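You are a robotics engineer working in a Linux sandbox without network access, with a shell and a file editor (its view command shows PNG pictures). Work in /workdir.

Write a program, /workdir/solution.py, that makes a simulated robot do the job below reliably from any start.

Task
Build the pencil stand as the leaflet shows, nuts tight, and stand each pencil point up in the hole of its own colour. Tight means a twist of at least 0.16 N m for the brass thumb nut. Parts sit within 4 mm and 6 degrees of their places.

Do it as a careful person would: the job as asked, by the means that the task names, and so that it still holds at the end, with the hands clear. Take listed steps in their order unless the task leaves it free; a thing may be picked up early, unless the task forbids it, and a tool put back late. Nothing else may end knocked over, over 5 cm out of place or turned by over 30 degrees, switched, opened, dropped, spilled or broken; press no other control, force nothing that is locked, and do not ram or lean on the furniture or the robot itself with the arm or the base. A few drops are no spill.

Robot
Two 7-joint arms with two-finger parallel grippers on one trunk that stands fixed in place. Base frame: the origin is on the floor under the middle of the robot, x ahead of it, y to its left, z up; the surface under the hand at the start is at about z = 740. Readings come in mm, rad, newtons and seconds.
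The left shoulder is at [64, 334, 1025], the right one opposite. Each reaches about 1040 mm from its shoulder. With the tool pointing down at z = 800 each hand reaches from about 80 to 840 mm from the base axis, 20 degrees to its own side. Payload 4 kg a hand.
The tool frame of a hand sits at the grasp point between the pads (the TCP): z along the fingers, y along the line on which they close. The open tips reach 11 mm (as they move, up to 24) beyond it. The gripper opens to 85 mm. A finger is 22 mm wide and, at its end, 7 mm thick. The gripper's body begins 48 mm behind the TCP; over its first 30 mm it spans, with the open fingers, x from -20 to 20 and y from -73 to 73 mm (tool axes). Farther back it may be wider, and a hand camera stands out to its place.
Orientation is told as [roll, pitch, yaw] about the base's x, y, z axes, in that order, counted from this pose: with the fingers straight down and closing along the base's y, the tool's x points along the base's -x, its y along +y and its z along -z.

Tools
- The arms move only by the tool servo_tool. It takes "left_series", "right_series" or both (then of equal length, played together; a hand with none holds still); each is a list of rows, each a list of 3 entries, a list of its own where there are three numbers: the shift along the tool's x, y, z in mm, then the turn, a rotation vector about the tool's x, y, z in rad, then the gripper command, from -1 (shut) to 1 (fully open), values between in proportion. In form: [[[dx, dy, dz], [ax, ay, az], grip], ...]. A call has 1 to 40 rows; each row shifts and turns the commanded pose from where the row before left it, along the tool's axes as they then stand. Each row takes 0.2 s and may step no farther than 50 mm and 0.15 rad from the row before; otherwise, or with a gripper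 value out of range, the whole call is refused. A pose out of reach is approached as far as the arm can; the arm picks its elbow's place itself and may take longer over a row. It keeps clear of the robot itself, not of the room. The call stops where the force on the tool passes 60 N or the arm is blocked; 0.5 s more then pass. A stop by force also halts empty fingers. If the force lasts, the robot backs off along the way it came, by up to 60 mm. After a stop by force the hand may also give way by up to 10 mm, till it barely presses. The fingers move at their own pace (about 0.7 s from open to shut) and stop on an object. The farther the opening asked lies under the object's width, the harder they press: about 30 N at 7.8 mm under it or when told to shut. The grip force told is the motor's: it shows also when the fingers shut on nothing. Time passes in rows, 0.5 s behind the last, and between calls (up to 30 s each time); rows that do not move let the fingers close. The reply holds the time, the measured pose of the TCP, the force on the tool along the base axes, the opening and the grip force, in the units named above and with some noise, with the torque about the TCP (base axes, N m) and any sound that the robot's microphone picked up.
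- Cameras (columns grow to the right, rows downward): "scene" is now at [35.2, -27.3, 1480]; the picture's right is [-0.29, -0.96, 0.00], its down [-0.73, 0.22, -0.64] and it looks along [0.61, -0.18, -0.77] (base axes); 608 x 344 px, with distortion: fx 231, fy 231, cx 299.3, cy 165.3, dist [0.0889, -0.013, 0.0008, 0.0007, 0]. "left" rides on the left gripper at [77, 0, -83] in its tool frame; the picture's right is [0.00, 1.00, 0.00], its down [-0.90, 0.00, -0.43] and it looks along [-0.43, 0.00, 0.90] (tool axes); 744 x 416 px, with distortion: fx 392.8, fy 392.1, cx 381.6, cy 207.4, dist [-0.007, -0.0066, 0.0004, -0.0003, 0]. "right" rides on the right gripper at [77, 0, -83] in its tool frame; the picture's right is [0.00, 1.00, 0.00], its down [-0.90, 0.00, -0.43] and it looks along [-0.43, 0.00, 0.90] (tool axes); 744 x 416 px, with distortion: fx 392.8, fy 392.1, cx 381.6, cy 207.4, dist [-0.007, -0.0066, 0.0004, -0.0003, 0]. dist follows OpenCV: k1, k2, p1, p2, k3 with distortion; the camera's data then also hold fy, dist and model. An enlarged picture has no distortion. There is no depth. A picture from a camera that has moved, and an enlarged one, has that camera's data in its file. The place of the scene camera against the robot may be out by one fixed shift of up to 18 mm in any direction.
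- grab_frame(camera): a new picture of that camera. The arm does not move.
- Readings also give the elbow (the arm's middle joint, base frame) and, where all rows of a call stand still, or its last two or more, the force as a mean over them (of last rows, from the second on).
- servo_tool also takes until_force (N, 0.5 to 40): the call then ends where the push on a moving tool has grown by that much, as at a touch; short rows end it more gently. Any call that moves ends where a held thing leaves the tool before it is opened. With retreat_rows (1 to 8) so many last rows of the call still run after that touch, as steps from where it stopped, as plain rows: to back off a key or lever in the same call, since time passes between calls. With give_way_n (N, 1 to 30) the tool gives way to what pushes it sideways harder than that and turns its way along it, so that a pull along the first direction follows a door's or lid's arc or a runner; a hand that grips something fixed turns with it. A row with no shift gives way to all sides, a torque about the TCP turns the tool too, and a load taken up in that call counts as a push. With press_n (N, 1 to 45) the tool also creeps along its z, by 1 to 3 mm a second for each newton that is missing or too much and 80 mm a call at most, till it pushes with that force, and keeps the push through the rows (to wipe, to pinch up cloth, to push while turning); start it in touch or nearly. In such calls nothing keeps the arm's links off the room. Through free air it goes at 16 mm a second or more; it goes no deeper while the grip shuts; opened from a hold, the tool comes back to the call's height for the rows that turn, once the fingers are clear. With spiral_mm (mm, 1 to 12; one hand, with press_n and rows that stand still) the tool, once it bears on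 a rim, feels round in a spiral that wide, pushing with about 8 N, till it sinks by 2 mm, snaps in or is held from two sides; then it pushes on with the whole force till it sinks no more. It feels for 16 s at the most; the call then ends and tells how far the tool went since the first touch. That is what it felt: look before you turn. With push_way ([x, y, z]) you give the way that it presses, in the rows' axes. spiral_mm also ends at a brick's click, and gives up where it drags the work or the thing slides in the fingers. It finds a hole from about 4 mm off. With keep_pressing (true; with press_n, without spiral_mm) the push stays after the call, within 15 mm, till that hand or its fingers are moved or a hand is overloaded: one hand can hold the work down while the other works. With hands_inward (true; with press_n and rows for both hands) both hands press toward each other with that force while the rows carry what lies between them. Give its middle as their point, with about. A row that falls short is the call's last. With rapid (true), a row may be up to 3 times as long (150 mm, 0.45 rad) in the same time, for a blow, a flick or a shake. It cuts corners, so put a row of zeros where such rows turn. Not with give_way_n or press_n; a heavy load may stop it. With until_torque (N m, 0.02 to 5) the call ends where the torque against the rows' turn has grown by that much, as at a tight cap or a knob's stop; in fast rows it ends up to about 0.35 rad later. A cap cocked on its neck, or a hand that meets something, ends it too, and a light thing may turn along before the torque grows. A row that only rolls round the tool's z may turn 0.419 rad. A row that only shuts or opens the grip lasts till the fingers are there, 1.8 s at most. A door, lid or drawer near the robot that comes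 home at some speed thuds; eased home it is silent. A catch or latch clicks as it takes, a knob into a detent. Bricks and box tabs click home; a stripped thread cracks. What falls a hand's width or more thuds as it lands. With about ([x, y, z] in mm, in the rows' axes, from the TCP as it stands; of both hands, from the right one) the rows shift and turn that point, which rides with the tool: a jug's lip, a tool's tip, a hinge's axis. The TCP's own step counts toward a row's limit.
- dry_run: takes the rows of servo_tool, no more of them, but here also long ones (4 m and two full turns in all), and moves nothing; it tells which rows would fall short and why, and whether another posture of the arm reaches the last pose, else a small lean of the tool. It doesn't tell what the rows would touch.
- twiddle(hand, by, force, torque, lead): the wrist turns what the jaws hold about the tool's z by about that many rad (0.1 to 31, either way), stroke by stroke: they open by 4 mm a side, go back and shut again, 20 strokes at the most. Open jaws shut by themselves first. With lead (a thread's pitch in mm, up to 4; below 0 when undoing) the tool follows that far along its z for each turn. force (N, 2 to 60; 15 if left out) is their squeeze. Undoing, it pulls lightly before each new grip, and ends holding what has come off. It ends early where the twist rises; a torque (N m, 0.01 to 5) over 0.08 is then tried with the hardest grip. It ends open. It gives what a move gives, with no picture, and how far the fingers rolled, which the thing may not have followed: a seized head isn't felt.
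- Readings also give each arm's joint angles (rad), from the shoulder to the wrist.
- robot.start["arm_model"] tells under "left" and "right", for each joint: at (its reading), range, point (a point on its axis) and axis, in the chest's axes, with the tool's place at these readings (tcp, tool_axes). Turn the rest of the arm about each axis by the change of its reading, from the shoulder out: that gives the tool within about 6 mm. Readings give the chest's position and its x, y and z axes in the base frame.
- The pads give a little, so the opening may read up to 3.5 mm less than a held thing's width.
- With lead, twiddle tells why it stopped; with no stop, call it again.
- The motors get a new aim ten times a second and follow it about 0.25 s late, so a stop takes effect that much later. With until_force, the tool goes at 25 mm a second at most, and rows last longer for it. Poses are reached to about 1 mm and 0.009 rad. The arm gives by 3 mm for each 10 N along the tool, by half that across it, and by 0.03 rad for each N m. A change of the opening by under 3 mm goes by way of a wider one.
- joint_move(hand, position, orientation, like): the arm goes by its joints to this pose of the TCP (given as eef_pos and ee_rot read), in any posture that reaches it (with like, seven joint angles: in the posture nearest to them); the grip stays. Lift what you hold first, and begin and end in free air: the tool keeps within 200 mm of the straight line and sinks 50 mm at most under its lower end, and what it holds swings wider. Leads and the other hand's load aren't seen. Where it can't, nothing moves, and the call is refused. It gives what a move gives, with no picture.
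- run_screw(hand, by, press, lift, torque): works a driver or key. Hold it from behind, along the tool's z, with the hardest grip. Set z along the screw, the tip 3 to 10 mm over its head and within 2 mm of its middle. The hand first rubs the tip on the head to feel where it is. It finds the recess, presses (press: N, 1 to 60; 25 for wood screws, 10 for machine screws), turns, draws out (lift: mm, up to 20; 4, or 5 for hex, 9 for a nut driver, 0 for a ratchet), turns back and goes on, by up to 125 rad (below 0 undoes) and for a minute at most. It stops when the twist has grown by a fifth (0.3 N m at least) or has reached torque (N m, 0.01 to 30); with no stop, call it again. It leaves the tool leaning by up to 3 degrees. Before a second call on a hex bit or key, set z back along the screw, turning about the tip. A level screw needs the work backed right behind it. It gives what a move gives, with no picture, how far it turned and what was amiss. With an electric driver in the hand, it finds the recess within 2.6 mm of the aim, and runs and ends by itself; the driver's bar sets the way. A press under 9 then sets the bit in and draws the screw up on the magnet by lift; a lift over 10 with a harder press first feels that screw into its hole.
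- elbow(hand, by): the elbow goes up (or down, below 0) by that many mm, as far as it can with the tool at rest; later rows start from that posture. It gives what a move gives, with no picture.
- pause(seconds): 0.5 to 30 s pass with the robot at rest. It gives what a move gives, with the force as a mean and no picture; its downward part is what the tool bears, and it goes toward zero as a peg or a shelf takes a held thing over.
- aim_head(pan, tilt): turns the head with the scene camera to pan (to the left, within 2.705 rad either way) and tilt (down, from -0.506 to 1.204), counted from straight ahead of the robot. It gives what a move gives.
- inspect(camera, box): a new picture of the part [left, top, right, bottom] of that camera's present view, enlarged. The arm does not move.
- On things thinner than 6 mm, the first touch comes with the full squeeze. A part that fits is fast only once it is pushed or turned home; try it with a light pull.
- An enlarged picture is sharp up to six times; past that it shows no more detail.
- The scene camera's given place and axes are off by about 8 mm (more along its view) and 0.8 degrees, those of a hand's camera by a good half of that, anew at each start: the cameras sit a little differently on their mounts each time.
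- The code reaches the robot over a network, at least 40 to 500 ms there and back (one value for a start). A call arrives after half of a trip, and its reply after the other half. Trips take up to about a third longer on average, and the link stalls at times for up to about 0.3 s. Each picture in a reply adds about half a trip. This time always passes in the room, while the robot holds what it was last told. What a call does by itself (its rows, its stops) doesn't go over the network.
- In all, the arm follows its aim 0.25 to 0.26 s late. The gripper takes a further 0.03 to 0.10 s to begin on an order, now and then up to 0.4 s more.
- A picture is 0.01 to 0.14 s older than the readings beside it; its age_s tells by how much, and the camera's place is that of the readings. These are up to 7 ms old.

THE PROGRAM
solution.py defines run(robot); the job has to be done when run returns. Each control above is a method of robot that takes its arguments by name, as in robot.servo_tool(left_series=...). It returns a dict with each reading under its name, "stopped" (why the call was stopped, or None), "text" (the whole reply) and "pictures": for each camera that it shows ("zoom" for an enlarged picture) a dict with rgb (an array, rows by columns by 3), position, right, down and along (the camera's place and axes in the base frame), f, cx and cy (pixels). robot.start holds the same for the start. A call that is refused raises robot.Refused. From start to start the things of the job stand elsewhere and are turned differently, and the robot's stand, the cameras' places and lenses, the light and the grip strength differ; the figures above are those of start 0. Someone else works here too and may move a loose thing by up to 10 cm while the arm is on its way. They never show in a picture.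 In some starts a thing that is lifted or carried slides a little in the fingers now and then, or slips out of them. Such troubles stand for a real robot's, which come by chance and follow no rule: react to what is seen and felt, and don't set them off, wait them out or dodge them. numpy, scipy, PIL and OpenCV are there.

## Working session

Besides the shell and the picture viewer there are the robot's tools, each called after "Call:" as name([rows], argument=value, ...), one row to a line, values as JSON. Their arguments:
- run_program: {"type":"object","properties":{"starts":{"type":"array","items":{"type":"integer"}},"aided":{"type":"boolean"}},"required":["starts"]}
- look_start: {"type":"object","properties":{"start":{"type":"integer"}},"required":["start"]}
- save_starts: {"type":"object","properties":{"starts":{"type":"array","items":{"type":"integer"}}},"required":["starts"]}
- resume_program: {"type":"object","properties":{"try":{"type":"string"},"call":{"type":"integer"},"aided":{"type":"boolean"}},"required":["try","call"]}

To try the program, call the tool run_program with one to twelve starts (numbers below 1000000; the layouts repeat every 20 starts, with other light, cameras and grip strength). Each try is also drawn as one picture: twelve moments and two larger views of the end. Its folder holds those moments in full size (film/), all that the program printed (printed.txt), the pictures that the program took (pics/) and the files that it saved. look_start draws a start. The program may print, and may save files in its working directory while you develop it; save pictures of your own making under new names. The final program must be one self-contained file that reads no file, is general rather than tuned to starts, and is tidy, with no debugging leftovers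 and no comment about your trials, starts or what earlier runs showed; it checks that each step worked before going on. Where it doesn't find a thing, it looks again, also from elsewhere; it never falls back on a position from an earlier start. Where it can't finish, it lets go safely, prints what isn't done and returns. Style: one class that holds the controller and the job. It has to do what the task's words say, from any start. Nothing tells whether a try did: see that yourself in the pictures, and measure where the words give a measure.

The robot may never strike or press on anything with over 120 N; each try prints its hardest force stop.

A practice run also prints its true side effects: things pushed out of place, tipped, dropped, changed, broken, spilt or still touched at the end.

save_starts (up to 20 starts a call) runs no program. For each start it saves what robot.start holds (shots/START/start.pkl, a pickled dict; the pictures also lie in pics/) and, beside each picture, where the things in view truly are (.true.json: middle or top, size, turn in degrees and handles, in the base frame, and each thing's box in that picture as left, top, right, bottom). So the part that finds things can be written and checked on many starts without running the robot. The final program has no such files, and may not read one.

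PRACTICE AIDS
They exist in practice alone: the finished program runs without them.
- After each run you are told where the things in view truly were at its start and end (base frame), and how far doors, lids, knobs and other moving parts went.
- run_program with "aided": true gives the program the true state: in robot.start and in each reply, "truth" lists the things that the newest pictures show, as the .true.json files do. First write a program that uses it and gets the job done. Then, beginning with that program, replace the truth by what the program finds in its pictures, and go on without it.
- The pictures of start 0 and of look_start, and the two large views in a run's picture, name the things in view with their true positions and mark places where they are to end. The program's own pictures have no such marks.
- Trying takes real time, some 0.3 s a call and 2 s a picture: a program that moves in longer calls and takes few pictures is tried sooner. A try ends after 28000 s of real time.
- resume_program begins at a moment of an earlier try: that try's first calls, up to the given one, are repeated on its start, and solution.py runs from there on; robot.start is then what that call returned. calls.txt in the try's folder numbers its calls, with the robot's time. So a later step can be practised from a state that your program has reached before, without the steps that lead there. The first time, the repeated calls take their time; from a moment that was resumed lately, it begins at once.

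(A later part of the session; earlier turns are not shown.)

```bash
cd /workdir/dev; cat p2_vision.py p3_parts.py
```

```text
# Pictures. A view is one picture with its camera's place and the camera's shared corrections.

def plain_camera():
    return Item(mount=np.zeros(6), bias=np.zeros(3), gain=np.ones(3, np.float32))


def make_view(picture, camera, distance=400.0, gap=85.0):
    u, _, vt = np.linalg.svd(np.c_[picture["right"], picture["down"], picture["along"]])
    view = Item(image=cv2.GaussianBlur(picture["rgb"].astype(np.float32), (0, 0), 0.9), camera=camera,
                place=np.array(picture["position"], float), axes=u @ vt, f=picture["f"], distance=distance,
                middle=np.array([picture["cx"], picture["cy"]]), clear=np.ones(picture["rgb"].shape[:2], np.uint8))
    tool = view.axes @ CAMERA_AXES.T
    fingers = list(zip(*hand_boxes(gap)))[:8]
    return covered(view, [view.place + (middle - CAMERA_AT + (half + 1.5) * CORNERS) @ tool.T for middle, half in fingers])


def eye(view):
    return view.place + view.camera.bias + view.axes @ view.camera.mount[:3]


def sight(view):
    return view.axes @ turn(view.camera.mount[3:] / 1000)


def project(view, points):
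    q = (points - eye(view)) @ sight(view)
    return q[..., :2] / np.maximum(q[..., 2:], 1.0) * view.f + view.middle


def ray(view, pixels):
    q = (np.asarray(pixels, float) - view.middle) / view.f
    return np.concatenate([q, np.ones_like(q[..., :1])], -1) @ sight(view).T


def at_height(view, pixels, z):
    d = ray(view, pixels)
    return eye(view) + d * (z - eye(view)[2]) / np.minimum(d[..., 2:], -0.01)


def inside(view, pixels, margin=1):
    size = np.array(view.image.shape[1::-1])
    return np.all((pixels >= margin) & (pixels <= size - 1 - margin), -1)


def sample(image, pixels):
    grid = pixels.reshape(-1, pixels.shape[-2], 2).astype(np.float32)
    values = cv2.remap(image, grid, None, cv2.INTER_LINEAR, borderMode=cv2.BORDER_REPLICATE)
    return values.reshape(pixels.shape[:-1] + image.shape[2:])


def shows(view, pixels, margin=1):
    """Which of the pixels lie in the picture and are not covered."""
    return inside(view, pixels, margin) * sample(view.clear, pixels)


def covered(view, bodies):
    """The view with the pictures of these convex bodies (each given by its points) marked as covered."""
    clear = view.clear.copy()
    for points in bodies:
        cv2.fillConvexPoly(clear, cv2.convexHull(np.int32(project(view, points))), 0)
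    return altered(view, clear=clear)


def balanced(view):
    return view.image * view.camera.gain


def table_colour(view):
    """The colour of the commonest tint in the picture."""
    colours = view.image[::4, ::4].reshape(-1, 3)
    colours = colours[colours.min(1) > 60]
    tint = np.log(colours[:, [0, 2]] / colours[:, 1:2])
    counts, red, blue = np.histogram2d(*tint.T, bins=60, range=[[-0.3, 0.3]] * 2)
    i, j = np.unravel_index(cv2.GaussianBlur(counts, (0, 0), 1.5).argmax(), counts.shape)
    return np.median(colours[np.hypot(tint[:, 0] - red[i] - 0.005, tint[:, 1] - blue[j] - 0.005) < 0.03], 0)


def floor_plan(centre, half, step):
    """A level grid of points; its columns run along x and its rows along y."""
    x, y = np.meshgrid(*[np.arange(-h, h + step / 2, step) for h in np.broadcast_to(half, 2)])
    return np.stack([x, y, 0 * x], -1) + centre


def around(centre, radius, angles):
    angles = np.asarray(angles, float)
    return centre + radius * np.stack([np.cos(angles), np.sin(angles), 0 * angles], -1)


def circles(centres, radius, count=20):
    """Points and tangents of level circles."""
    angles = np.arange(count) * 2 * math.pi / count
    points = around(np.reshape(centres, (-1, 1, 3)), radius, angles)
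    return points.reshape(-1, 3), np.tile(around(0, 1, angles + math.pi / 2), (len(points), 1))


def find_edges(view, points, tangents, reach, strength):
    """Searches across an outline, within reach (mm), for the best edge at each point."""
    pixels = project(view, points)
    along = unit(project(view, points + 0.1 * tangents) - pixels)
    outward = np.c_[-along[:, 1], along[:, 0]]
    scale = view.f / norm(points.mean(0) - eye(view))
    steps = np.arange(-reach * scale - 2, reach * scale + 2.5, 0.5)
    profile = sample(balanced(view), pixels[:, None] + outward[:, None] * steps[:, None])
    score = strength(profile[:, :-4], profile[:, 4:]) * np.exp(-0.3 * (steps[2:-2] / steps[0]) ** 2)
    k, i = score[:, 1:-1].argmax(1) + 1, np.arange(len(points))
    a, b, c = score[i, k - 1], score[i, k], score[i, k + 1]
    shift = steps[k + 2] + np.clip((a - c) / (4 * np.minimum(a - 2 * b + c, -1e-6)), -0.5, 0.5)
    visible = shows(view, pixels, 3)
    return pixels + outward * shift[:, None], outward / scale, np.clip(b / 12, 0, 1) * (b >= np.maximum(a, c)) * visible, visible


def contrast(inner, outer):
    return np.linalg.norm(outer - inner, axis=-1) / 1.7


def darker_inside(inner, outer):
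    return (outer - inner).mean(-1)


def fit_outline(views, outline, guess, slack, reaches, strength=contrast, camera=None):
    """Fits outline(x, view) to the edges in the views; with camera, its mount is fitted too.

    Returns x and the share of the visible outline that lies on an edge."""
    n = len(guess)
    x = np.r_[guess, camera.mount if camera else []]
    prior, slack = x.copy(), np.r_[slack, [5.0] * 3 + [10.0] * 3 if camera else []]

    def misses(x):
        if camera:
            camera.mount = x[n:].copy()
        return np.concatenate([((project(v, outline(x[:n], v)[0]) - found) * outward).sum(1)
                               for v, (found, outward, *_) in zip(views, edges)])

    for reach in reaches:
        edges = [find_edges(v, *outline(x[:n], v), reach, strength) for v in views]
        weight, soft = np.concatenate([e[2] for e in edges]), max(reach / 4, 0.2)
        for _ in range(3):
            miss = misses(x)
            slope = np.stack([(misses(x + 1e-3 * d) - miss) / 1e-3 for d in np.eye(len(x))], 1)
            trust = weight / (soft ** 2 + miss ** 2)
            x = x - np.linalg.solve(slope.T * trust @ slope + np.diag(slack ** -2.0),
                                    slope.T @ (trust * miss) + (x - prior) / slack ** 2)
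        miss = misses(x)
    return x[:n], float(weight @ (np.abs(miss) < 0.6) / max(sum(e[3].sum() for e in edges), 0.3 * len(miss)))


# The base and the ring. A wheel's pose is x, y, z of its top and the angle of its first (red) hole.

def holes_of(wheel):
    return around(wheel[:3], HOLE_CIRCLE, wheel[3] - np.arange(12) * math.pi / 6)


def studs_of(wheel):
    return around(wheel[:3], STUD_CIRCLE, wheel[3] - math.pi / 4 - np.arange(3) * 2 * math.pi / 3)


def without_glare(image, step):
    return image - cv2.GaussianBlur(image.mean(2), (0, 0), 4 / step)[..., None]


def wheel_pattern(kind, angle, step):
    grid = floor_plan(np.zeros(3), step * math.ceil(68 / step), step)
    radius = np.linalg.norm(grid, axis=-1)
    sector = np.round((angle - np.arctan2(grid[..., 1], grid[..., 0])) * 6 / math.pi).astype(int) % 12
    pattern = np.array(list(PAINTS.values()) if kind == "ring" else [(170, 165, 160)] * 12, np.float32)[sector]
    pattern[np.linalg.norm(grid - holes_of(np.r_[0, 0, 0, angle])[sector], axis=-1) < 5] = (85, 75, 65)
    return without_glare(cv2.GaussianBlur(pattern, (0, 0), 0.7), step), np.float32((radius > 46) & (radius < 66))


def match_wheel(view, kind, centre, half, step, angles):
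    """The best match of the wheel's pattern within half (mm) of centre: its score and pose."""
    edge = math.ceil(68 / step)
    grid = floor_plan(np.asarray(centre, float), np.add(half, edge * step), step)
    pixels = project(view, grid)
    plan = sample(cv2.GaussianBlur(balanced(view), (0, 0), 0.3 * step * view.f / norm(eye(view) - centre)), pixels)
    plan = without_glare(plan, step) * inside(view, pixels)[..., None]
    band = wheel_pattern(kind, 0, step)[1]
    spread = sum(cv2.matchTemplate(c * c, band, cv2.TM_CCORR) - cv2.matchTemplate(c, band, cv2.TM_CCORR) ** 2 / band.sum()
                 for c in cv2.split(plan))
    best = -1.0, None
    for angle in angles:
        pattern = wheel_pattern(kind, angle, step)[0]
        pattern = (pattern - pattern[band > 0].mean(0)) * band[..., None]
        score = cv2.matchTemplate(plan, pattern / norm(pattern), cv2.TM_CCORR) / np.sqrt(np.abs(spread) + 50 * band.sum())
        i, j = np.unravel_index(score.argmax(), score.shape)
        if score[i, j] > best[0]:
            best = float(score[i, j]), np.r_[grid[i + edge, j + edge], angle]
    return best


def find_wheel(view, kind, centre, half):
    angles = np.arange(0, 360, 10) if kind == "ring" else np.arange(0, 30, 3)
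    _, wheel = match_wheel(view, kind, centre, half, 2.5, np.radians(angles))
    return match_wheel(view, kind, wheel[:3], 5, 1.0, wheel[3] + np.radians(np.arange(-7, 8)))


def fit_wheel(views, kind, sightings, camera=None, known=None):
    """The pose that explains the wheel's rough pose in each view, made exact on its edges.

    With camera its mount is fitted too, and a known pose then gives the height and the angle."""
    period = 2 * math.pi if kind == "ring" else math.pi / 6
    first = sightings[0] if known is None else known
    seen = [project(v, holes_of(np.r_[s[:3], first[3] + wrap(s[3] - first[3], period)]))
            for v, s in zip(views, sightings)]
    slack = [20.0, 20.0, 5.0 if len(views) > 1 and known is None else 0.01, 1.0 if known is None else 0.003]

    def misses(x):
        if camera:
            camera.mount = x[4:].copy()
        return np.concatenate([(project(v, holes_of(x)) - s).ravel() for v, s in zip(views, seen)]
                              + [(x[:4] - first) / slack, x[4:] / 3])

    wheel = least_squares(misses, np.r_[first, camera.mount if camera else []]).x
    misses(wheel)
    return fit_wheel_edges(views, kind, wheel[:4], slack, camera)


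def fit_wheel_edges(views, kind, wheel, slack, camera=None, reaches=(1.5, 1, 0.6, 0.6)):
    """Fits a wheel's pose, which may go on with its tilts about x and y, to the edges of its holes."""
    def outline(x, view):
        points, tangents = circles(holes_of(x) - UP * CHAMFER[kind], HOLE_RADIUS)
        if kind == "ring":
            points, tangents = [np.vstack(pair) for pair in zip((points, tangents), circles(x[:3], 45.0, 120))]
        tilt = turn(np.r_[x[4:], 0, 0, 0][:3])
        return x[:3] + (points - x[:3]) @ tilt.T, tangents @ tilt.T

    return fit_outline(views, outline, wheel, slack, reaches, contrast if kind == "ring" else darker_inside, camera)


def fit_camera(views, base, known=None):
    """Fits the mount of the views' camera together with the pose of the base."""
    for half in (25, 6):
        sightings = [find_wheel(v, "base", base[:3], half)[1] for v in views]
        base, share = fit_wheel(views, "base", sightings, views[0].camera, known)
    return base, share

# Every part is a cylinder: its kind, its middle (at), and an axis toward the end that belongs on top.

def part_at(kind, at, axis=UP, **more):
    return Item(kind=kind, at=np.array(at[:3], float), axis=unit(axis), **more)


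def end_of(part, side):
    return part.at + side * part.axis * LENGTH[part.kind] / 2


def underside(part):
    upright, collar = abs(part.axis[2]), NUT_COLLAR * (part.kind == "nut" and part.axis[2] > 0.95)
    return part.at[2] - collar - upright * LENGTH[part.kind] / 2 - math.sqrt(max(1 - upright ** 2, 0)) * RADIUS[part.kind]


def standing_on(kind, foot, **more):
    return part_at(kind, foot - underside(part_at(kind, np.zeros(3))) * UP, **more)


def carried(part, p, R):
    moved = altered(part, at=p + R @ part.at, axis=R @ part.axis)
    if part.kind == "ring":
        moved.red = R @ part.red
    return moved


def in_tool(part, p, R):
    return carried(part, -R.T @ p, R.T)


def across(axis):
    u = unit(np.cross(axis, [0.3, 0.5, 0.1]))
    return u, np.cross(axis, u)


def distance_to(part, points):
    along = (points - part.at) @ part.axis
    side = np.linalg.norm(points - part.at - along[..., None] * part.axis, axis=-1) - RADIUS[part.kind]
    end = np.abs(along) - LENGTH[part.kind] / 2
    return np.hypot(np.maximum(side, 0), np.maximum(end, 0)) + np.minimum(np.maximum(side, end), 0)


def surface(part):
    radius, length = RADIUS[part.kind], LENGTH[part.kind]
    u, v = across(part.axis)
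    hoops = [(radius, h) for h in np.linspace(-length / 2, length / 2, 2 + int(length / 7))]
    hoops += [(r, side * length / 2) for r in np.arange(radius - 7, 0, -7) for side in (-1, 1)]
    return np.vstack([part.at + h * part.axis + around(0, r, np.linspace(0, 2 * math.pi, 7 + int(r)))[:, :2] @ [u, v]
                      for r, h in hoops])


def silhouette(part, origin):
    """Points and tangents of a part's outline as seen from origin."""
    at, axis, radius, length = part.at, part.axis, RADIUS[part.kind], LENGTH[part.kind]
    height = (origin - at) @ axis
    u = unit(origin - at - height * axis)
    v = np.cross(axis, u)
    limb = math.acos(min(radius / max((origin - at) @ u, 1e-3), 0.99))
    steps = np.linspace(-0.95, 0.95, 24)[:, None]
    cone = PENCIL_CONE * (part.kind == "pencil")
    points, tangents = [], []
    for side in (-1, 1):
        rim = radius * (math.cos(limb) * u + side * math.sin(limb) * v)
        points.append(at + rim + (steps * (length - cone) - cone) / 2 * axis)
        tangents.append(np.tile(side * axis, (len(steps), 1)))
        facing = side * height > length / 2
        angles = math.pi + steps * (math.pi - limb) if facing else steps * limb
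        if side < 0 or not cone:
            points.append(end_of(part, side) + radius * (np.cos(angles) * u + np.sin(angles) * v))
            tangents.append((np.cos(angles) * v - np.sin(angles) * u) * (side if facing else -side))
    for side in (-1, 1) if cone else ():
        flank = cone * axis - side * radius * v
        points.append(end_of(part, 1) - (0.55 + 0.4 * steps[::3]) * flank)
        tangents.append(np.tile(side * unit(flank), (len(points[-1]), 1)))
    return np.vstack(points), np.vstack(tangents)


def looks_like(kind, colours):
    r, g, b = np.moveaxis(colours + 2.0, -1, 0)
    if kind == "nut":
        return (g - b > 0.36 * r) & (g > 0.55 * r) & (g < 1.05 * r) & (r > 35)
    if kind == "spacer":
        return (r - g > 0.0014 * r * r - 0.02 * r) & (g > 0.48 * r) & (b - g < 0.06 * r) & (g - b < 4 + 0.6 * (r - g)) & (r < 140)
    if kind == "cup":
        return (2 * g - r - b > 0.02 * g + 0.0018 * g * g) & (np.abs(b - 0.94 * g) < 0.2 * g + 2) & (r < 1.12 * g) & (g < 105)
    if kind == "board":
        return (r > 1.08 * g) & (r < 1.4 * g) & (g > 1.12 * b) & (g < 1.55 * b) & (r > 100)
    if kind == "leaflet":
        return (r > 0.97 * g) & (r < 1.18 * b) & (g > 95)
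    return (r > 2.2 * g) & (r > 2.2 * b) & (r > 40)


def tidy(mask, close, least):
    """Fills gaps narrower than close and drops what is narrower than least (in pixels)."""
    mask = mask.astype(np.uint8)
    for operation, size in ((cv2.MORPH_CLOSE, close), (cv2.MORPH_OPEN, least)):
        mask = cv2.morphologyEx(mask, operation, cv2.getStructuringElement(cv2.MORPH_ELLIPSE, (int(size) | 1,) * 2))
    return mask


def mask_of(view, kind, least=9.0):
    scale = view.f / view.distance
    return tidy(looks_like(kind, balanced(view)), 3 * scale, least * scale)


def votes_for(views, kind, points, least=9.0, hidden=()):
    """For each point: in how many views it has the kind's colour, and in how many it shows at all."""
    votes, shown = np.zeros((2,) + points.shape[:-1])
    for view in views:
        pixels = project(view, points)
        visible = shows(covered(view, hidden), pixels)
        votes += visible * sample(mask_of(view, kind, least), pixels)
        shown += visible
    return votes, shown


def lookalikes(kind, ring):
    """The ring's painted fields that could pass for a part of this kind."""
    spread = np.radians([-19, 0, 19])
    return [np.vstack([around(end_of(ring, 1), r, bearing(ring.red) - k * math.pi / 6 + spread) for r in (41, 74)])
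            for k, paint in enumerate(PAINTS.values()) if looks_like(kind, np.outer([0.6, 1], paint)).any()]


def blobs(mask):
    labels, _ = ndimage.label(mask)
    return [labels == k for k in 1 + np.argsort(-np.bincount(labels.ravel())[1:])[:12]]


def fit_part(views, part, shift, tilt, reaches):
    """The part moved onto the edges in the views, and the share of its outline that lies on them."""
    if part.kind == "ring":
        lean = swing(UP, part.axis)
        x, share = fit_wheel_edges(views, "ring", np.r_[end_of(part, 1), bearing(part.red @ turn(lean)), lean[:2]],
                                   np.r_[np.broadcast_to(shift, 3), 0.05, tilt, tilt], reaches=reaches)
        R = turn(np.r_[x[4:], 0])
        return altered(part, at=x[:3] - 4 * R[:, 2], axis=R[:, 2], red=R @ level(x[3])), share
    u, v = across(part.axis)

    def posed(x):
        return altered(part, at=x[:3], axis=unit(part.axis + x[3] * u + x[4] * v))

    def off_lacquer(inner, outer):
        painted = (np.arange(len(inner)) < 72)[:, None]
        return contrast(inner, outer) * (1 - 0.7 * painted) + 80 * painted * (
            colour_gap(outer, part.lacquer) - colour_gap(inner, part.lacquer))

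    x, share = fit_outline(views, lambda x, view: silhouette(posed(x), eye(view)), np.r_[part.at, 0, 0],
                           np.r_[np.broadcast_to(shift, 3), tilt, tilt], reaches,
                           off_lacquer if part.kind == "pencil" else contrast)
    return posed(x), share


def turned_to_fit(views, base, parts):
    """The base's pose, turned by whole pockets until the parts on it (in its own frame) are where they show."""
    def agreement(pose):
        return sum(fit_part(views, carried(part, pose[:3], turn(pose[3] * UP)), 0.3, 1e-3, (0.6,))[1] for part in parts)

    return max((base + [0, 0, 0, k * math.pi / 6] for k in range(12)), key=agreement)


def filled(view, part):
    """The share of the part's picture that has the part's colour."""
    pixels = project(view, surface(part) * 0.8 + part.at * 0.2)[None]
    visible = shows(view, pixels)
    return float((looks_like(part.kind, sample(balanced(view), pixels)) * visible).sum() / max(visible.sum(), 1))


def in_sight(view, part):
    return np.mean(shows(view, project(view, surface(part)))) > 0.8


def open_end_up(views, cup):
    """The cup with its axis toward the end that looks dark inside."""
    evidence = 0.0
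    for view in views:
        facing = unit(eye(view) - cup.at) @ cup.axis
        side = math.copysign(1, facing)
        mouth = end_of(cup, side) + around(0, 10, np.arange(12))[:, :2] @ across(cup.axis)
        colours = sample(balanced(view), project(view, mouth)[None])
        evidence += facing * (np.mean(looks_like("cup", colours) & (colours[..., 1] < 45)) - 0.4)
    return part_at("cup", cup.at, cup.axis * math.copysign(1, evidence))


def find_parts(views, kind, centre, half, known=()):
    """The parts of a kind on which the views agree, best first, leaving out what lies in known parts."""
    layers = np.arange(TABLE + 3, TABLE + 130, 5.0)
    grid = floor_plan(np.r_[centre[:2], 0], half, 5.0)[None] + layers[:, None, None, None] * UP
    hidden = [patch for ring in known if ring.kind == "ring" for patch in lookalikes(kind, ring)]
    votes, shown = votes_for(views, kind, grid, hidden=hidden)
    solid = (votes >= 2) & (votes > 0.55 * shown)
    for part in known:
        solid[solid] = distance_to(part, grid[solid]) > 5
    found = []
    for blob in blobs(solid):
        points, weights = grid[blob], (votes[blob] / shown[blob]) ** 4
        if len(points) * 125 < 0.25 * math.pi * RADIUS[kind] ** 2 * LENGTH[kind]:
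            break
        middle = np.average(points, 0, weights)
        axes = [level(rad(a)) for a in range(0, 180, 45)] if kind == "nut" else \
            [np.linalg.eigh(np.cov(points.T, aweights=weights))[1][:, 2]]
        guesses = [part_at(kind, middle, axis) for axis in [UP] + axes]
        guesses += [standing_on(kind, np.r_[middle[:2], floor]) for floor in (TABLE, TABLE + 8)]
        near = [v for v in views if in_sight(v, part_at(kind, middle))]
        if len(near) < 2:
            continue
        fits = [fit_part(near, guess, 10, 0.3, (RADIUS[kind] / 2, 3, 1.5, 1)) for guess in guesses]
        part, share = max(fits, key=lambda fit: fit[1] * (1 + 0.2 * abs(fit[0].axis[2])))
        part.axis = part.axis * math.copysign(1, part.axis[2])
        part = open_end_up(near, part) if kind == "cup" else part
        part.score = share * np.mean([filled(v, part) for v in near])
        found.append(part)
    return sorted(found, key=lambda part: -part.score)


def find_flat(views, kind, z, centre, half):
    """Points of the largest level patch of the kind's colour."""
    grid = floor_plan(np.r_[centre[:2], z], half, 4.0)
    votes, shown = votes_for(views, kind, grid, 3.0)
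    patch = blobs(tidy((votes >= 1) & (votes > 0.55 * shown), 5, 7))
    if not patch:
        return np.zeros((0, 3))
    outline = cv2.boxPoints(cv2.minAreaRect(cv2.findNonZero(patch[0].astype(np.uint8))))
    return grid[cv2.fillConvexPoly(np.zeros(votes.shape, np.uint8), np.int32(np.round(outline)), 1) > 0]


def find_leaflet(views, base):
    """Points on the leaflet, which leans back from its foot."""
    grid = floor_plan(np.array([850, -150, TABLE + 2]), (200, 500), 5.0)
    votes, shown = votes_for(views, "leaflet", grid, 6.0)
    patch = blobs(tidy((votes >= 2) & (votes > 0.7 * shown) & (distance_to(base, grid) > 25), 3, 5))
    if not patch:
        return np.zeros((0, 3))
    foot = np.array([row[mask][0] for row, mask in zip(grid, patch[0]) if mask.any()])[::2]
    return np.vstack([foot + h * np.array([0.4, 0, 1]) for h in range(0, 300, 12)])
```

```bash
cd /workdir/dev; cat p3b_pencils.py tail_nut.py lg.py ed.py; cat ../tmp/t13.py ../tmp/t24.py; ls ../runs | tail -30
```

```text
# Pencils. The axis of a pencil runs toward its point.

def find_bars(view, centre, half):
    """Level bars about as wide and as long as a pencil, best first."""
    grid = floor_plan(centre, norm(np.broadcast_to(half, 2)), 1.5)
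    pixels = project(view, grid)
    shown = shows(view, pixels) * np.all(np.abs(grid - centre)[..., :2] < half, -1)
    plan = np.dstack([sample(balanced(view), pixels), shown]).astype(np.float32)
    size, middle = plan.shape[1::-1], (len(plan) - 1) / 2
    peaks = []
    for angle in range(0, 180, 3):
        turned = cv2.blur(cv2.warpAffine(plan, cv2.getRotationMatrix2D((middle, middle), angle, 1), size), (21, 3))
        near, far = [np.sqrt(cv2.transform(cv2.pow(np.roll(turned, -k, 0) - turned, 2), np.float32([[1, 1, 1, 0]])))
                     for k in (5, 10)]
        ridge = np.maximum(np.minimum(near, np.roll(near, 5, 0)) - 0.4 * np.roll(far, 5, 0), 0) * (turned[..., 3] > 0.9)
        score = cv2.blur(ridge / (ridge + 12), (101, 1))
        for row, column in np.argwhere((score > 0.3) & (score == cv2.dilate(score, np.ones((9, 61))))):
            along = level(rad(angle))
            at = centre + 1.5 * ((column - middle) * along + (row - middle) * np.cross(UP, along))
            peaks.append(part_at("pencil", at, along, score=score[row, column]))
    bars = []
    for bar in sorted(peaks, key=lambda bar: -bar.score):
        if all(abs(bar.axis @ other.axis) < 0.9 or distance_to(other, bar.at) > 4 for other in bars):
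            bars.append(bar)
    return bars[:24]


def colours_along(view, pencil, places, width=2.4):
    """The pencil's colour, less its shine, at these places (mm from its middle), and whether the view shows them."""
    side = width * unit(np.cross(pencil.axis, eye(view) - pencil.at))
    pixels = project(view, pencil.at + places[:, None, None] * pencil.axis + np.outer(np.linspace(-1, 1, 5), side))
    return np.percentile(sample(balanced(view), pixels), 35, axis=1), shows(view, pixels).all(1)


def lacquer_of(views, pencil):
    colours = np.vstack([colours[shown] for colours, shown in (colours_along(v, pencil, np.arange(-65.0, 65)) for v in views)])
    return np.median(colours, 0) if len(colours) else np.zeros(3)


def colour_gap(a, b, brightness=0.4):
    """How much two colours differ, counting their brightness only in part."""
    d = np.log(np.add(a, 35) / np.add(b, 35))
    return np.linalg.norm(d - (1 - brightness) * d.mean(-1, keepdims=True), axis=-1)


def fit_ends(views, pencil, slide):
    """The pencil slid (by up to slide mm) and turned so that its paint ends and its bare wood lie as seen."""
    places, s = np.arange(-95.0 - slide, 96 + slide), np.arange(-95, 96)

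    def likeness(colour, width, brightness, tolerance):
        seen = [colours_along(view, pencil, places, width) for view in views]
        total = sum(shown * np.clip(1.5 - colour_gap(colours, colour, brightness) / tolerance, 0, 1) for colours, shown in seen)
        return (total + 0.04) / (sum(shown for _, shown in seen) + 0.1)

    painted, wooden = likeness(pencil.lacquer, 2.2, 0.3, 0.26), likeness(WOOD, 1.4, 0.15, 0.17)
    ends = np.select([s < -87, s < -80, s < 68, s < 75, s < 82], [-1, 1, 0, 1, -1]) / 15
    cone = np.select([s < -88, s < 76, s < 81], [-0.5 / 7, 0, 1 / 5]) - 0.1 * (np.abs(s - 87) < 3)
    scores = np.array([np.correlate(painted, ends[::way]) + np.correlate(wooden, cone[::way]) for way in (1, -1)]) / 2
    back, k = np.unravel_index(scores.argmax(), scores.shape)
    return altered(pencil, at=pencil.at + (k - slide) * pencil.axis, axis=(1 - 2 * back) * pencil.axis), scores.max()


def raised_to_fit(views, bar):
    """The bar, found in the first view, with its ends moved along that view's rays to where the others show it."""
    heights = TABLE + np.arange(4.0, 55, 2.0)
    butts, tips = [np.array([at_height(views[0], project(views[0], end_of(bar, side)), z) for z in heights]) for side in (-1, 1)]
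    s = np.linspace(0.15, 0.85, 30)[:, None]
    lines = butts[:, None, None] * (1 - s) + tips[None, :, None] * s
    score = -0.003 * np.abs(heights[:, None] - heights) - 0.0005 * (heights[:, None] + heights)
    for view in views[1:]:
        side = unit(np.cross(bar.axis, eye(view) - bar.at))
        for offset, sign in ((-6.5, 1), (-2.3, -1), (2.3, -1), (6.5, 1)):
            colours = sample(balanced(view), project(view, lines + offset * side))
            score += sign * np.minimum(colour_gap(colours, bar.lacquer), 0.5).mean(-1)
    i, j = np.unravel_index(score.argmax(), score.shape)
    return altered(bar, at=(butts[i] + tips[j]) / 2, axis=unit(tips[j] - butts[i]))


def fit_pencil(views, pencil, shift, tilt, *slides):
    """The pencil moved onto its edges and ends, with a score for how well the views bear it out."""
    for slide in slides:
        pencil = fit_part(views, altered(pencil, lacquer=lacquer_of(views, pencil)), shift, tilt, (3, 1.5))[0]
        pencil, ends = fit_ends(views, pencil, slide)
    pencil, share = fit_part(views, altered(pencil, lacquer=lacquer_of(views, pencil)), shift, tilt, (1.5, 1))
    return altered(pencil, score=share * ends * (ends > 0.55 or not looks_like("tray", pencil.lacquer)))


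def at_rest(pencil):
    """A nearly level pencil, laid exactly on the table, the board or the tray's ribs, whichever is nearest."""
    height = min(TABLE + np.array([3.8, 11.8, 20.0]), key=lambda z: abs(pencil.at[2] - 1.5 - z))
    if abs(pencil.axis[2]) > 0.035 or abs(pencil.at[2] - 1.5 - height) > 3.5:
        return pencil
    return altered(pencil, at=np.r_[pencil.at[:2], height], axis=level(bearing(pencil.axis)))


def find_pencils(views, centre, half):
    """The lying pencils that the views show within half (mm) of centre, best first."""
    pencils = []
    for view in views:
        others = [other for other in views if other is not view]
        for bar in find_bars(view, np.r_[centre[:2], TABLE + 12], half):
            if any(norm(project(view, bar.at) - pixels) < 4 for p in pencils if p.score > 0.6
                   for pixels in project(view, p.at + np.outer(np.arange(-40, 40), p.axis))):
                continue
            bar = fit_pencil([view], bar, (4, 4, 0.01), 0.04, 35)
            pencils.append(fit_pencil(views, raised_to_fit([view] + others, bar), 4, 0.04, 20))
    found = []
    for pencil in sorted(pencils, key=lambda pencil: -pencil.score):
        if pencil.score > 0.2 and all(distance_to(other, pencil.at) > 2 or abs(other.axis @ pencil.axis) < 0.9 for other in found):
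            found.append(at_rest(pencil))
    return found


def name_pencils(pencils, colours, known):
    """Gives each of the colours to the pencil that matches it best, if any does; known ones keep theirs."""
    def mismatch(pencil, colour):
        stayed = any(other.colour == colour and norm(other.at - pencil.at) < 8 for other in known)
        return colour_gap(pencil.lacquer, LACQUERS[colour]) - 0.3 * pencil.score - 0.2 * stayed

    cost = np.minimum(np.reshape([mismatch(p, c) for p in pencils for c in colours], (len(pencils), len(colours))), 0.2)
    return [altered(pencils[i], colour=colours[j]) for i, j in zip(*linear_sum_assignment(cost)) if cost[i, j] < 0.2]


def butt_beyond(view, pencil):
    """How far the pencil's flanks run on past the place of its butt."""
    beyond = np.arange(-45.0, 30)
    line = end_of(pencil, -1) - np.outer(beyond, pencil.axis)
    side = unit(np.cross(pencil.axis, eye(view) - pencil.at))
    strips = sample(balanced(view), project(view, line + np.multiply.outer([-5.5, -2.5, 5.5, 2.5], side)[:, None]))
    flanks = contrast(*strips[:2]) + contrast(*strips[2:])
    return beyond[np.cumsum(np.minimum(flanks / np.median(flanks[:30] + 1), 1) - 0.5).argmax()]


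def fit_in_jaws(view, pencil, p, R):
    """The pencil that a hand at this pose holds, slid and swung between its pads onto the edges in the view."""
    def posed(x):
        return carried(pencil, np.array([x[0], 0, x[1]]), turn([0, x[2], 0]))

    def fitted(guess, *reaches):
        return fit_outline([view], lambda x, _: silhouette(carried(posed(x), p, R), eye(view)), guess, (3, 3, 0.04), reaches)

    x, _ = max((fitted([0, 0, angle], 5, 3, 1.5) for angle in np.linspace(-0.21, 0.21, 7)),
               key=lambda fit: fit[1] - abs(fit[0][2]))
    x, share = max((fitted([x[0], slide, x[2]], 2, 1) for slide in (0, x[1] + butt_beyond(view, carried(posed(x), p, R)))),
                   key=lambda fit: fit[1] + 0.002 * fit[0][1])
    return posed(x), share

trace(["examine", "pick", "set_down"])
def restored(robot, run, call):
    job = PencilStand.__new__(PencilStand)
    vars(job).update(pickle.load(open("/workdir/runs/%s/state_%d.pkl" % (run, call), "rb")))
    job.robot = Spy(robot); job.now = robot.start
    return job
def run(robot):
    self = restored(robot, "018_start23", 92 + 3)
    try:
        kind, k = "nut", 0
        self.fetch(kind, self.seats(kind, k))
        p, R, goal = self.seating(kind, k)
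        self.travel(right=(p + 20 * UP, R))
        self.check_stand()
        p, R, goal = self.seating(kind, k)
        R = R @ turn([0, 0, -1.6 - roll_of(self.shoulder["right"], p, R)])
        p = goal.at - R @ self.held["right"].at
        off = lambda: self.load("right").at - goal.at
        for nudge, n, opts in [((0, 0), 8, {}), ((0, 0), 4, {}), ((1.5, 0), 8, {}), ((-1.5, 0), 8, {}), ((0, 1.5), 8, {}), ((0, -1.5), 8, {}),
                               ((0, 0), 8, dict(give_way_n=2)), ((1.5, 0), 8, dict(give_way_n=2)), ((-1.5, 0), 8, dict(give_way_n=2)),
                               ((0, 1.5), 8, dict(give_way_n=2)), ((0, -1.5), 8, dict(give_way_n=2))]:
            log("TRY", nudge, n, opts)
            self.settle("right", p + np.r_[nudge, 12], R); log("ABOVE", off())
            self.feel("right", -10 * UP, 4, 1.5); log("TOUCH", off())
            q, Q = self.aim["right"]
            self.play({"right": [(q, Q @ turn([0, 0, 0.4 * k])) for k in range(0, n + 1)]}, press_n=5, **opts); log("ROLLED", off(), self.pose("right")[1][:, 2])
            a = self.feel("right", 4 * UP, 3, 0.8); log("PULL", a, off())
            b = self.feel("right", 4 * UP, 3, 0.8); log("PULL", b, off())
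            if b:
                q, Q = self.aim["right"]
                self.play({"right": [(q + 0.06 * k * UP, Q @ turn([0, 0, -0.0 * k])) for k in range(1, 2)]})
                q, Q = self.aim["right"]
                self.play({"right": [(q, Q @ turn([0, 0, -0.4 * k])) for k in range(1, n + 2)]}); log("BACK", off())
                for _ in range(3):
                    c = self.feel("right", 5 * UP, 4, 0.8); log("PULL", c, off())
                    if not c: break
                    q, Q = self.aim["right"]
                    self.play({"right": [(q, Q @ turn([0, 0, -0.25]))]})
                else: break
            self.move("right", (p + 20 * UP, R))
            self.check_stand()
            goal = self.seats(kind, k)[0]; p = goal.at - R @ self.held["right"].at
    except Exception:
        print(traceback.format_exc()); log(traceback.format_exc())
    dump(self)
import sys,re
# compact log view: lg.py run [from] [to] [regex]
L=open(sys.argv[1]+'/log.txt').read().split('\n')
a=int(sys.argv[2]) if len(sys.argv)>2 else 0; b=int(sys.argv[3]) if len(sys.argv)>3 else 10**9
n=0
for l in L:
    m=re.match(r'\s+#(\d+)',l)
    if m: n=int(m[1])
    if not a<=n<=b: continue
    if len(sys.argv)>4 and not re.search(sys.argv[4],l): continue
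    if l.startswith('      miss') and not (len(sys.argv)>4 and 'miss' in sys.argv[4]): continue
    l=re.sub(r"stopped in row (\d+) \((\w)\w+ hand\): ([^;]*);.*",r"STOP\1\2 \3",l).replace('the force on the tool changed by as much as was asked','force')
    l=re.sub(r"\{'[\d.]+ times; it has[^}]*\}",'',l); l=re.sub(r" T=\[[^\]]*\]",'',l) if 'twiddle' not in l else l
    l=l.replace('servo_tool ','').replace("_series'",'').replace("'",'').replace(', ',',').replace('t=0.0 ','').replace('  ',' ')
    print(l[:420])
def sub(f, old, new):
    p='/workdir/dev/'+f; s=open(p).read()
    assert s.count(old)==1, (f, s.count(old), old[:60])
    open(p,'w').write(s.replace(old,new))
def between(f, a, b, new):
    p='/workdir/dev/'+f; s=open(p).read()
    assert s.count(a)==1, (f, s.count(a), a)
    i=s.index(a); j=s.index(b,i+1) if b else len(s)
    open(p,'w').write(s[:i]+new+s[j:])
import sys,time; sys.path.insert(0,'dev'); sys.path.insert(0,'tmp')
from lib import *
from t7 import true_pencils
def views_of(run,calls,distance=300,gap=85):
    P=runpics(run); C=state(run)['cameras']
    return [make_view(P[c],C[P[c]['cam']],distance,gap) for c in calls]
def scans(run):
    L=open(run+'/log.txt').read().split('> scan')[1:]
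    return [[int(x) for x in re.findall(r'#(\d+) t=\S+ inspect',l.split('< scan')[0])] for l in L if '< scan' in l]
if __name__=='__main__':
  for n in (14,):
    run='runs/017_start%d'%n; V=views_of(run,scans(run)[0]); P=true_pencils(n); c=np.mean([p.at for p in P.values()],0)
    for v in V:
        t=time.time(); B=find_bars(v,c,(130,190)); print(time.time()-t, table_colour(v)*v.camera.gain)
        for b in B:
            k=min(P,key=lambda k:distance_to(P[k],b.at)); d=b.at-P[k].at
            print(k,round(b.score,2),round(d@P[k].axis),round(d@np.cross(UP,P[k].axis),1),round(abs(b.axis@P[k].axis),3),lacquer_of([v],b).round(),round(fit_ends([v],altered(b,lacquer=lacquer_of([v],b)),35)[1],2))
import re,sys,glob,pickle,numpy as np
sys.path.insert(0,'dev'); sys.path.insert(0,'tmp')
from lib import *
from t13 import views_of
T=truths()
def overviews(run):
    L=open(run+'/log.txt').read().split('\n'); out=[]; seen=[]
    for l in L:
        m=re.match(r"\s+#(\d+) t=\S+ inspect \{'camera': '(\w+)', 'box': \[0, 0",l)
        if m: seen.append((int(m[1]),m[2]))
        if len(seen)>=4 and [c for _,c in seen[-4:]]==['left','right']*2 and m and seen[-1][0]-seen[-4][0]<6: out.append([n for n,_ in seen[-4:]])
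    return out
if __name__=='__main__':
  kind=sys.argv[1]
  for n in range(20):
    V=oldviews(n,'wide',make_view,450); tr=[t[1] for t in T[n] if kind in t[0]]
    F=find_parts(V,kind,np.array([600,-130,0]),(270,420))
    print(n,[(round(min([norm(f.at-t) for t in tr]+[999])),round(f.score,2),round(f.axis[2],2)) for f in F[:4]])
  for run in sorted(glob.glob('runs/018*')):
    n=int(run.split('start')[1])%20;  tr=[t[1] for t in T[n] if kind in t[0]]
    for calls in overviews(run)[:5]:
        F=find_parts(views_of(run,calls,450),kind,np.array([600,-130,0]),(270,420))
        print(run,calls[0],[(round(min([norm(f.at-t) for t in tr]+[999])),round(f.score,2),round(f.axis[2],2)) for f in F[:4]])
011_start17
011_start18
011_start19
012_start0
012_start4
013_start0
014_start0
014_start15
014_start4
015_start0
015_start12
016_start0
016_start12
017_start0
017_start12
017_start14
017_start15
018_start0
018_start21
018_start23
018_start24
018_start27
018_start28
018_start33
018_start34
018_start35
018_start37
018_start38
018_start39
019_start23
```

```bash
cd /workdir; cat dev/lib.py dev/base.py | head -80; for n in 0 23 39 24 27 28; do echo == $n; cat runs/018_start$n/printed.txt | cut -c1-200; python3 dev/lg.py runs/018_start$n 0 9999 '^(TRAY|PATCH|CLOSE)' | cut -c1-140 | head -12; done
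```

```text
import sys,glob
exec(''.join(open(f).read() for f in sorted(glob.glob('/workdir/dev/p[1-4]*_*.py'))))
from data import *; from mont import mont
np.set_printoptions(suppress=True,linewidth=200)
import math, pickle
import numpy as np
import cv2
from scipy.spatial.transform import Rotation as Rot

R0 = np.diag([-1.0, 1.0, -1.0])
D = math.radians

def rpy(r, p, y):
    return Rot.from_euler('xyz', [r, p, y]).as_matrix() @ R0

def tool(head, lean=0.0):
    c,s,cl,sl=math.cos(head),math.sin(head),math.cos(lean),math.sin(lean)
    z=np.array([sl*c,sl*s,-cl]); x=np.array([cl*c,cl*s,sl])
    return np.c_[x,np.cross(z,x),z]

CAM = np.array([77.0, 0, -83]); ALONG = np.array([-0.43, 0, 0.903])

class Ctl:
    def __init__(self, robot):
        self.robot = robot
        self.last = robot.start
        self.grip = {h: 1.0 for h in ('left', 'right')}
        self.cmd = {h: self.pose(h) for h in ('left', 'right')}
        self.shots = []
    def pose(self, h):
        return np.array(self.last[h+'_eef_pos'], float), rpy(*self.last[h+'_ee_rot'])
    def rows(self, p0, Ra, p1, Rb, g, step=45, astep=0.14):
        rv = Rot.from_matrix(Ra.T @ Rb).as_rotvec()
        n = max(1, math.ceil(np.linalg.norm(p1-p0)/step), math.ceil(np.linalg.norm(rv)/astep))
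        out = []
        for i in range(n):
            Ri = Ra @ Rot.from_rotvec(rv*i/n).as_matrix()
            out.append([(Ri.T @ (p1-p0)/n).tolist(), (rv/n).tolist(), g])
        return out
    def move(self, h, p=None, R=None, g=None, step=45, **kw):
        p0, Ra = self.cmd[h]
        p = p0 if p is None else np.array(p, float)
        R = Ra if R is None else R
        if g is not None: self.grip[h] = g
        rows = self.rows(p0, Ra, p, R, self.grip[h], step)
        for i in range(0, len(rows), 40):
            self.last = self.robot.servo_tool(**{h+'_series': rows[i:i+40]}, **kw)
        q, Q = self.pose(h)
        self.cmd[h] = (p, R)
        e = np.linalg.norm(Rot.from_matrix(Q.T@R).as_rotvec())
        if np.linalg.norm(q-p) > 3 or e > 0.02 or self.last['stopped']:
            print(h, 'to', p.round(1), 'at', q, 'rot err', e.round(4), self.last['stopped'], 't', self.last['time'], [v for k,v in self.last.items() if 'reach' in k])
            self.cmd[h] = (q, Q)
        return self.last
    def aim(self, h, target, head, lean, dist, off=0.0):
        R = tool(head, lean)
        a = R @ (Rot.from_rotvec([0, off, 0]).as_matrix() @ ALONG)
        self.move(h, np.array(target) - a*dist - R @ CAM, R)
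    def shot(self, cam, tag, box=None):
        r = self.robot.inspect(camera=cam, box=box) if box else self.robot.grab_frame(camera=cam)
        p = dict(r['pictures']['zoom' if box else cam]); p['tag'] = tag; p['cam'] = cam
        p['read'] = {k: v for k, v in self.last.items() if k not in ('pictures', 'text')}
        p['truth'] = r.get('truth')
        self.shots.append(p)
        return p
    def save(self):
        pickle.dump(self.shots, open('shots.pkl', 'wb'))
== 0
Trouble with nut 1: the nut slipped out of the right hand.
Trouble with nut 1: a hand was stopped on its way: stopped in row 1 (right hand): the held thing left the tool; the commanded pose is now the measured one.
Trouble with the yellow pencil: the pencil has moved.
Trouble at the end: a hand was stopped on its way: right hand out of reach, approached as far as the arm can.
Trouble at the end: a hand was stopped on its way: right hand out of reach, approached as far as the arm can.
24 1961.6 684
TRAY [ 680.98 -520.34 756. ] [228. 156.  0.] [<pencil [ 676.3 -556.  760. ] [ 0.996 -0.087 0.  ] 0.73>,<pencil [ 674.1 -606.4 760. ] [ 0.997
TRAY [ 674.99 -580.17 756. ] [200. 100.  0.] [<pencil [ 676.4 -556.6 760. ] [ 0.996 -0.087 0.  ] 0.77>,<pencil [ 681.5 -532.  760. ] [-0.996
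PATCH [ 560. -180. 740.] []
PATCH [ 720. -180. 740.] [<pencil [ 697.9 -357.4 760. ] [ 0.996 -0.087 0.  ] 0.6>,<pencil [ 698.7 -332.7 760. ] [ 0.996 -0.088 0.  ] 0.37>]
PATCH [560. 40. 740.] []
PATCH [ 370. -180. 740.] []
PATCH [ 560. -400. 740.] []
PATCH [ 720. -400. 740.] [<pencil [ 693.5 -382.2 760. ] [ 0.996 -0.087 0.  ] 0.56>,<pencil [ 698. -332.3 760. ] [ 0.996 -0.087 0.  ] 0.54>,<
CLOSE <orangepencil [ 693.6 -382.5 760. ] [ 0.996 -0.088 0.  ] 0.62>
TRAY [ 693.  -384.01 756. ] [200. 108.  0.] [<pencil [ 697.9 -334.7 760. ] [ 0.996 -0.088 0.  ] 0.6>,<pencil [ 686.9 -434.5 760. ] [ 0.996 -
PATCH [ 720. -620. 740.] [<pencil [ 676.3 -558.3 760. ] [ 0.996 -0.087 0.  ] 0.74>,<pencil [ 681.7 -533.9 760. ] [-0.996 0.087 0.  ] 0.64>,<
CLOSE <yellowpencil [ 678.3 -584.  760. ] [-0.996 0.087 0.  ] 0.57>
== 23
Trouble with nut 3: the nut did not get tight.
Trouble at the end: a hand was stopped on its way: right hand out of reach, approached as far as the arm can.
Trouble at the end: a hand was stopped on its way: right hand out of reach, approached as far as the arm can.
24 1664.1 626
TRAY [ 532. -562. 756.] [60. 68. 0.] [<pencil [ 599.7 -519.7 760. ] [-1.   0.008 0.  ] 0.37>] [<bluepencil [ 599.7 -519.7 760. ] [-1.   0.00
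PATCH [ 560. -180. 740.] [<pencil [ 602.8 -345.1 760. ] [ 1.  -0.013 0.  ] 0.52>,<pencil [ 600. -370. 760.] [ 1.  -0.015 0.  ] 0.49>,<pencil
PATCH [ 370. -180. 740.] []
PATCH [ 560. -400. 740.] [<pencil [ 595.8 -545.3 760. ] [ 1.  -0.014 0.  ] 0.68>,<pencil [ 602. -395.6 760. ] [ 1.  -0.013 0.  ] 0.66>,<penc
CLOSE <redpencil [ 596. -495. 760.] [ 1.  -0.016 0.  ] 0.53>
TRAY [ 595.96 -517.96 756. ] [196. 196.  0.] [<pencil [ 595.5 -545.6 760. ] [ 1.  -0.014 0.  ] 0.78>,<pencil [ 599. -520.8 760. ] [-1.   0.0
PATCH [ 560. -180. 740.] [<pencil [ 602.5 -345.5 760. ] [ 1.  -0.012 0.  ] 0.52>,<pencil [ 599.8 -370.5 760. ] [ 1.  -0.015 0.  ] 0.5>,<penc
CLOSE <orangepencil [ 600.4 -370.6 760. ] [ 1.  -0.014 0.  ] 0.67>
TRAY [ 597.96 -467.96 756. ] [192. 288.  0.] [<pencil [ 595.6 -545.9 760. ] [ 1.  -0.014 0.  ] 0.78>,<pencil [ 597. -445.9 760. ] [ 1.  -0.0
== 39
Trouble at the end: a hand was stopped on its way: right hand out of reach, approached as far as the arm can.
Trouble at the end: a hand was stopped on its way: right hand out of reach, approached as far as the arm can.
24 1788.3 659
TRAY [ 618.57 -548.06 756. ] [204. 128.  0.] [<pencil [ 630.9 -621.2 760. ] [0.977 0.211 0.  ] 0.75>,<pencil [ 609.7 -523.5 760. ] [0.978 0.
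TRAY [ 620.58 -560.1  756. ] [200. 108.  0.] [<pencil [ 631.1 -621.1 760. ] [0.977 0.213 0.  ] 0.75>,<pencil [ 604.9 -498.7 760. ] [0.978 0.
PATCH [ 560. -180. 740.] []
PATCH [ 370. -180. 740.] []
PATCH [ 720. -180. 740.] []
PATCH [ 560. -400. 740.] [<pencil [ 586.4 -399.9 760. ] [0.978 0.209 0.  ] 0.53>,<pencil [ 593.5 -424.2 760. ] [0.978 0.21 0.  ] 0.44>,<penc
PATCH [560. 40. 740.] [<pencil [581.2 122.2 754.3] [ 0.01 -0.997 0.077] 0.21>]
PATCH [ 370. -400. 740.] []
PATCH [ 720. -400. 740.] [<pencil [ 586.4 -400.5 760. ] [0.978 0.209 0.  ] 0.5>,<pencil [ 596.8 -449.1 760. ] [0.976 0.216 0.  ] 0.29>,<penc
PATCH [720. 40. 740.] []
PATCH [ 560. -620. 740.] [<pencil [ 597.1 -449.9 765.7] [ 0.978 0.208 -0.004] 0.5>,<pencil [ 644.1 -669.2 760. ] [0.977 0.211 0.  ] 0.33>]
CLOSE <orangepencil [ 597.2 -449.8 760. ] [0.981 0.196 0.  ] 0.33>
== 24
Trouble at the end: a hand was stopped on its way: right hand out of reach, approached as far as the arm can.
Trouble at the end: a hand was stopped on its way: right hand out of reach, approached as far as the arm can.
24 1727.1 658
TRAY [ 598.2 -445.08 756. ] [212. 224.  0.] [<pencil [ 585.3 -579.2 760. ] [ 0.996 -0.085 0.  ] 0.8>,<pencil [ 593.9 -479.7 760. ] [ 0.996 -
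TRAY [ 599.15 -447.39 756. ] [212. 232.  0.] [<pencil [ 594. -480.4 760. ] [ 0.996 -0.087 0.  ] 0.8>,<pencil [ 585.5 -580.1 760. ] [ 0.996 -
PATCH [ 560. -180. 740.] []
PATCH [ 720. -180. 740.] []
PATCH [560. 40. 740.] []
PATCH [ 370. -180. 740.] []
PATCH [720. 40. 740.] []
PATCH [ 560. -400. 740.] []
PATCH [370. 40. 740.] []
PATCH [ 720. -400. 740.] []
PATCH [ 370. -400. 740.] []
PATCH [ 560. -620. 740.] [<pencil [ 583.7 -630.2 760. ] [ 0.996 -0.086 0.  ] 0.6>,<pencil [ 587.5 -605.4 760. ] [-0.996 0.087 0.  ] 0.58>]
== 27
Trouble with spacer 2: the spacer did not go home.
Trouble at the end: a hand was stopped on its way: right hand out of reach, approached as far as the arm can.
Trouble at the end: a hand was stopped on its way: right hand out of reach, approached as far as the arm can.
24 1916.0 706
TRAY [ 556. -508. 756.] [80. 68. 0.] [<pencil [ 607.8 -465.1 760. ] [1.  0.014 0.  ] 0.67>,<pencil [ 612.2 -489.6 760. ] [-1.  -0.018 0.  ] 
PATCH [ 560. -180. 740.] [<pencil [ 608.5 -339.9 760. ] [1.  0.012 0.  ] 0.6>,<pencil [ 610.5 -364.8 760. ] [1.  0.012 0.  ] 0.56>]
PATCH [ 720. -180. 740.] []
PATCH [ 560. -400. 740.] [<pencil [ 609.2 -564.9 760. ] [1.  0.013 0.  ] 0.7>,<pencil [ 611.2 -414.8 760. ] [1.  0.013 0.  ] 0.66>,<pencil [
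CLOSE <redpencil [ 608.9 -515.4 760. ] [1.  0.011 0.  ] 0.52>
TRAY [ 610. -538. 756.] [192. 184.  0.] [<pencil [ 609.2 -564.7 760. ] [1.  0.012 0.  ] 0.78>,<pencil [ 611.7 -615.1 760. ] [1.  0.016 0.  ]
PATCH [ 560. -180. 740.] [<pencil [ 608.5 -339.9 760. ] [1.  0.011 0.  ] 0.62>,<pencil [ 610.7 -364.8 760. ] [1.  0.012 0.  ] 0.58>]
PATCH [ 720. -180. 740.] []
PATCH [560. 40. 740.] [<pencil [586.2 230.9 743.8] [1.  0.003 0.  ] 0.2>]
PATCH [ 370. -180. 740.] []
PATCH [720. 40. 740.] []
PATCH [ 560. -400. 740.] [<pencil [ 609.1 -390.  760. ] [1.  0.014 0.  ] 0.59>,<pencil [ 608.6 -339.6 760. ] [1.  0.012 0.  ] 0.57>,<pencil 
== 28
Trouble with cup 1: the cup slipped out of the right hand.
Trouble with cup 1: a hand was stopped on its way: stopped in row 1 (right hand): the held thing left the tool; the commanded pose is now the measured one.
Trouble with the red pencil: it found no way there; nothing moved.
24 1941.4 646
TRAY [ 634.02 -482.28 756. ] [200. 124.  0.] [<pencil [ 632. -465.8 760. ] [0.998 0.068 0.  ] 0.72>,<pencil [ 638.8 -565.7 760. ] [0.998 0.0
TRAY [ 639.11 -546.62 756. ] [200. 180.  0.] [<pencil [ 638.7 -565.3 760. ] [0.998 0.067 0.  ] 0.79>,<pencil [ 644.1 -615.5 760. ] [0.997 0.
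PATCH [ 370. -620. 740.] [<pencil [ 391.9 -559.6 743.8] [ 0.864 -0.503 0.  ] 0.62>]
PATCH [ 370. -400. 740.] [<pencil [ 390.5 -559.5 743.8] [ 0.864 -0.503 0.  ] 0.51>]
CLOSE <redpencil [ 391.2 -559.6 743.8] [ 0.865 -0.502 0.  ] 0.66>
TRAY [ 642.09 -586.81 756. ] [196. 100.  0.] [<pencil [ 638.9 -565.3 760. ] [0.998 0.066 0.  ] 0.73>,<pencil [ 644.2 -615.5 760. ] [0.998 0.
PATCH [ 560. -180. 740.] [<pencil [ 629.2 -365.5 760. ] [0.998 0.066 0.  ] 0.54>,<pencil [ 625.9 -340.8 760. ] [0.998 0.066 0.  ] 0.52>]
PATCH [ 720. -180. 740.] [<pencil [ 627.9 -365.2 760. ] [0.998 0.068 0.  ] 0.38>,<pencil [ 625.5 -340.8 760. ] [0.997 0.074 0.  ] 0.3>]
PATCH [560. 40. 740.] [<pencil [586.2 231.6 743.8] [1.  0.003 0.  ] 0.22>]
PATCH [720. 40. 740.] []
PATCH [ 370. -180. 740.] []
PATCH [ 560. -400. 740.] [<pencil [ 632.7 -415.4 760. ] [0.998 0.067 0.  ] 0.63>,<pencil [ 626.4 -340.3 760. ] [0.998 0.067 0.  ] 0.54>,<pen
```

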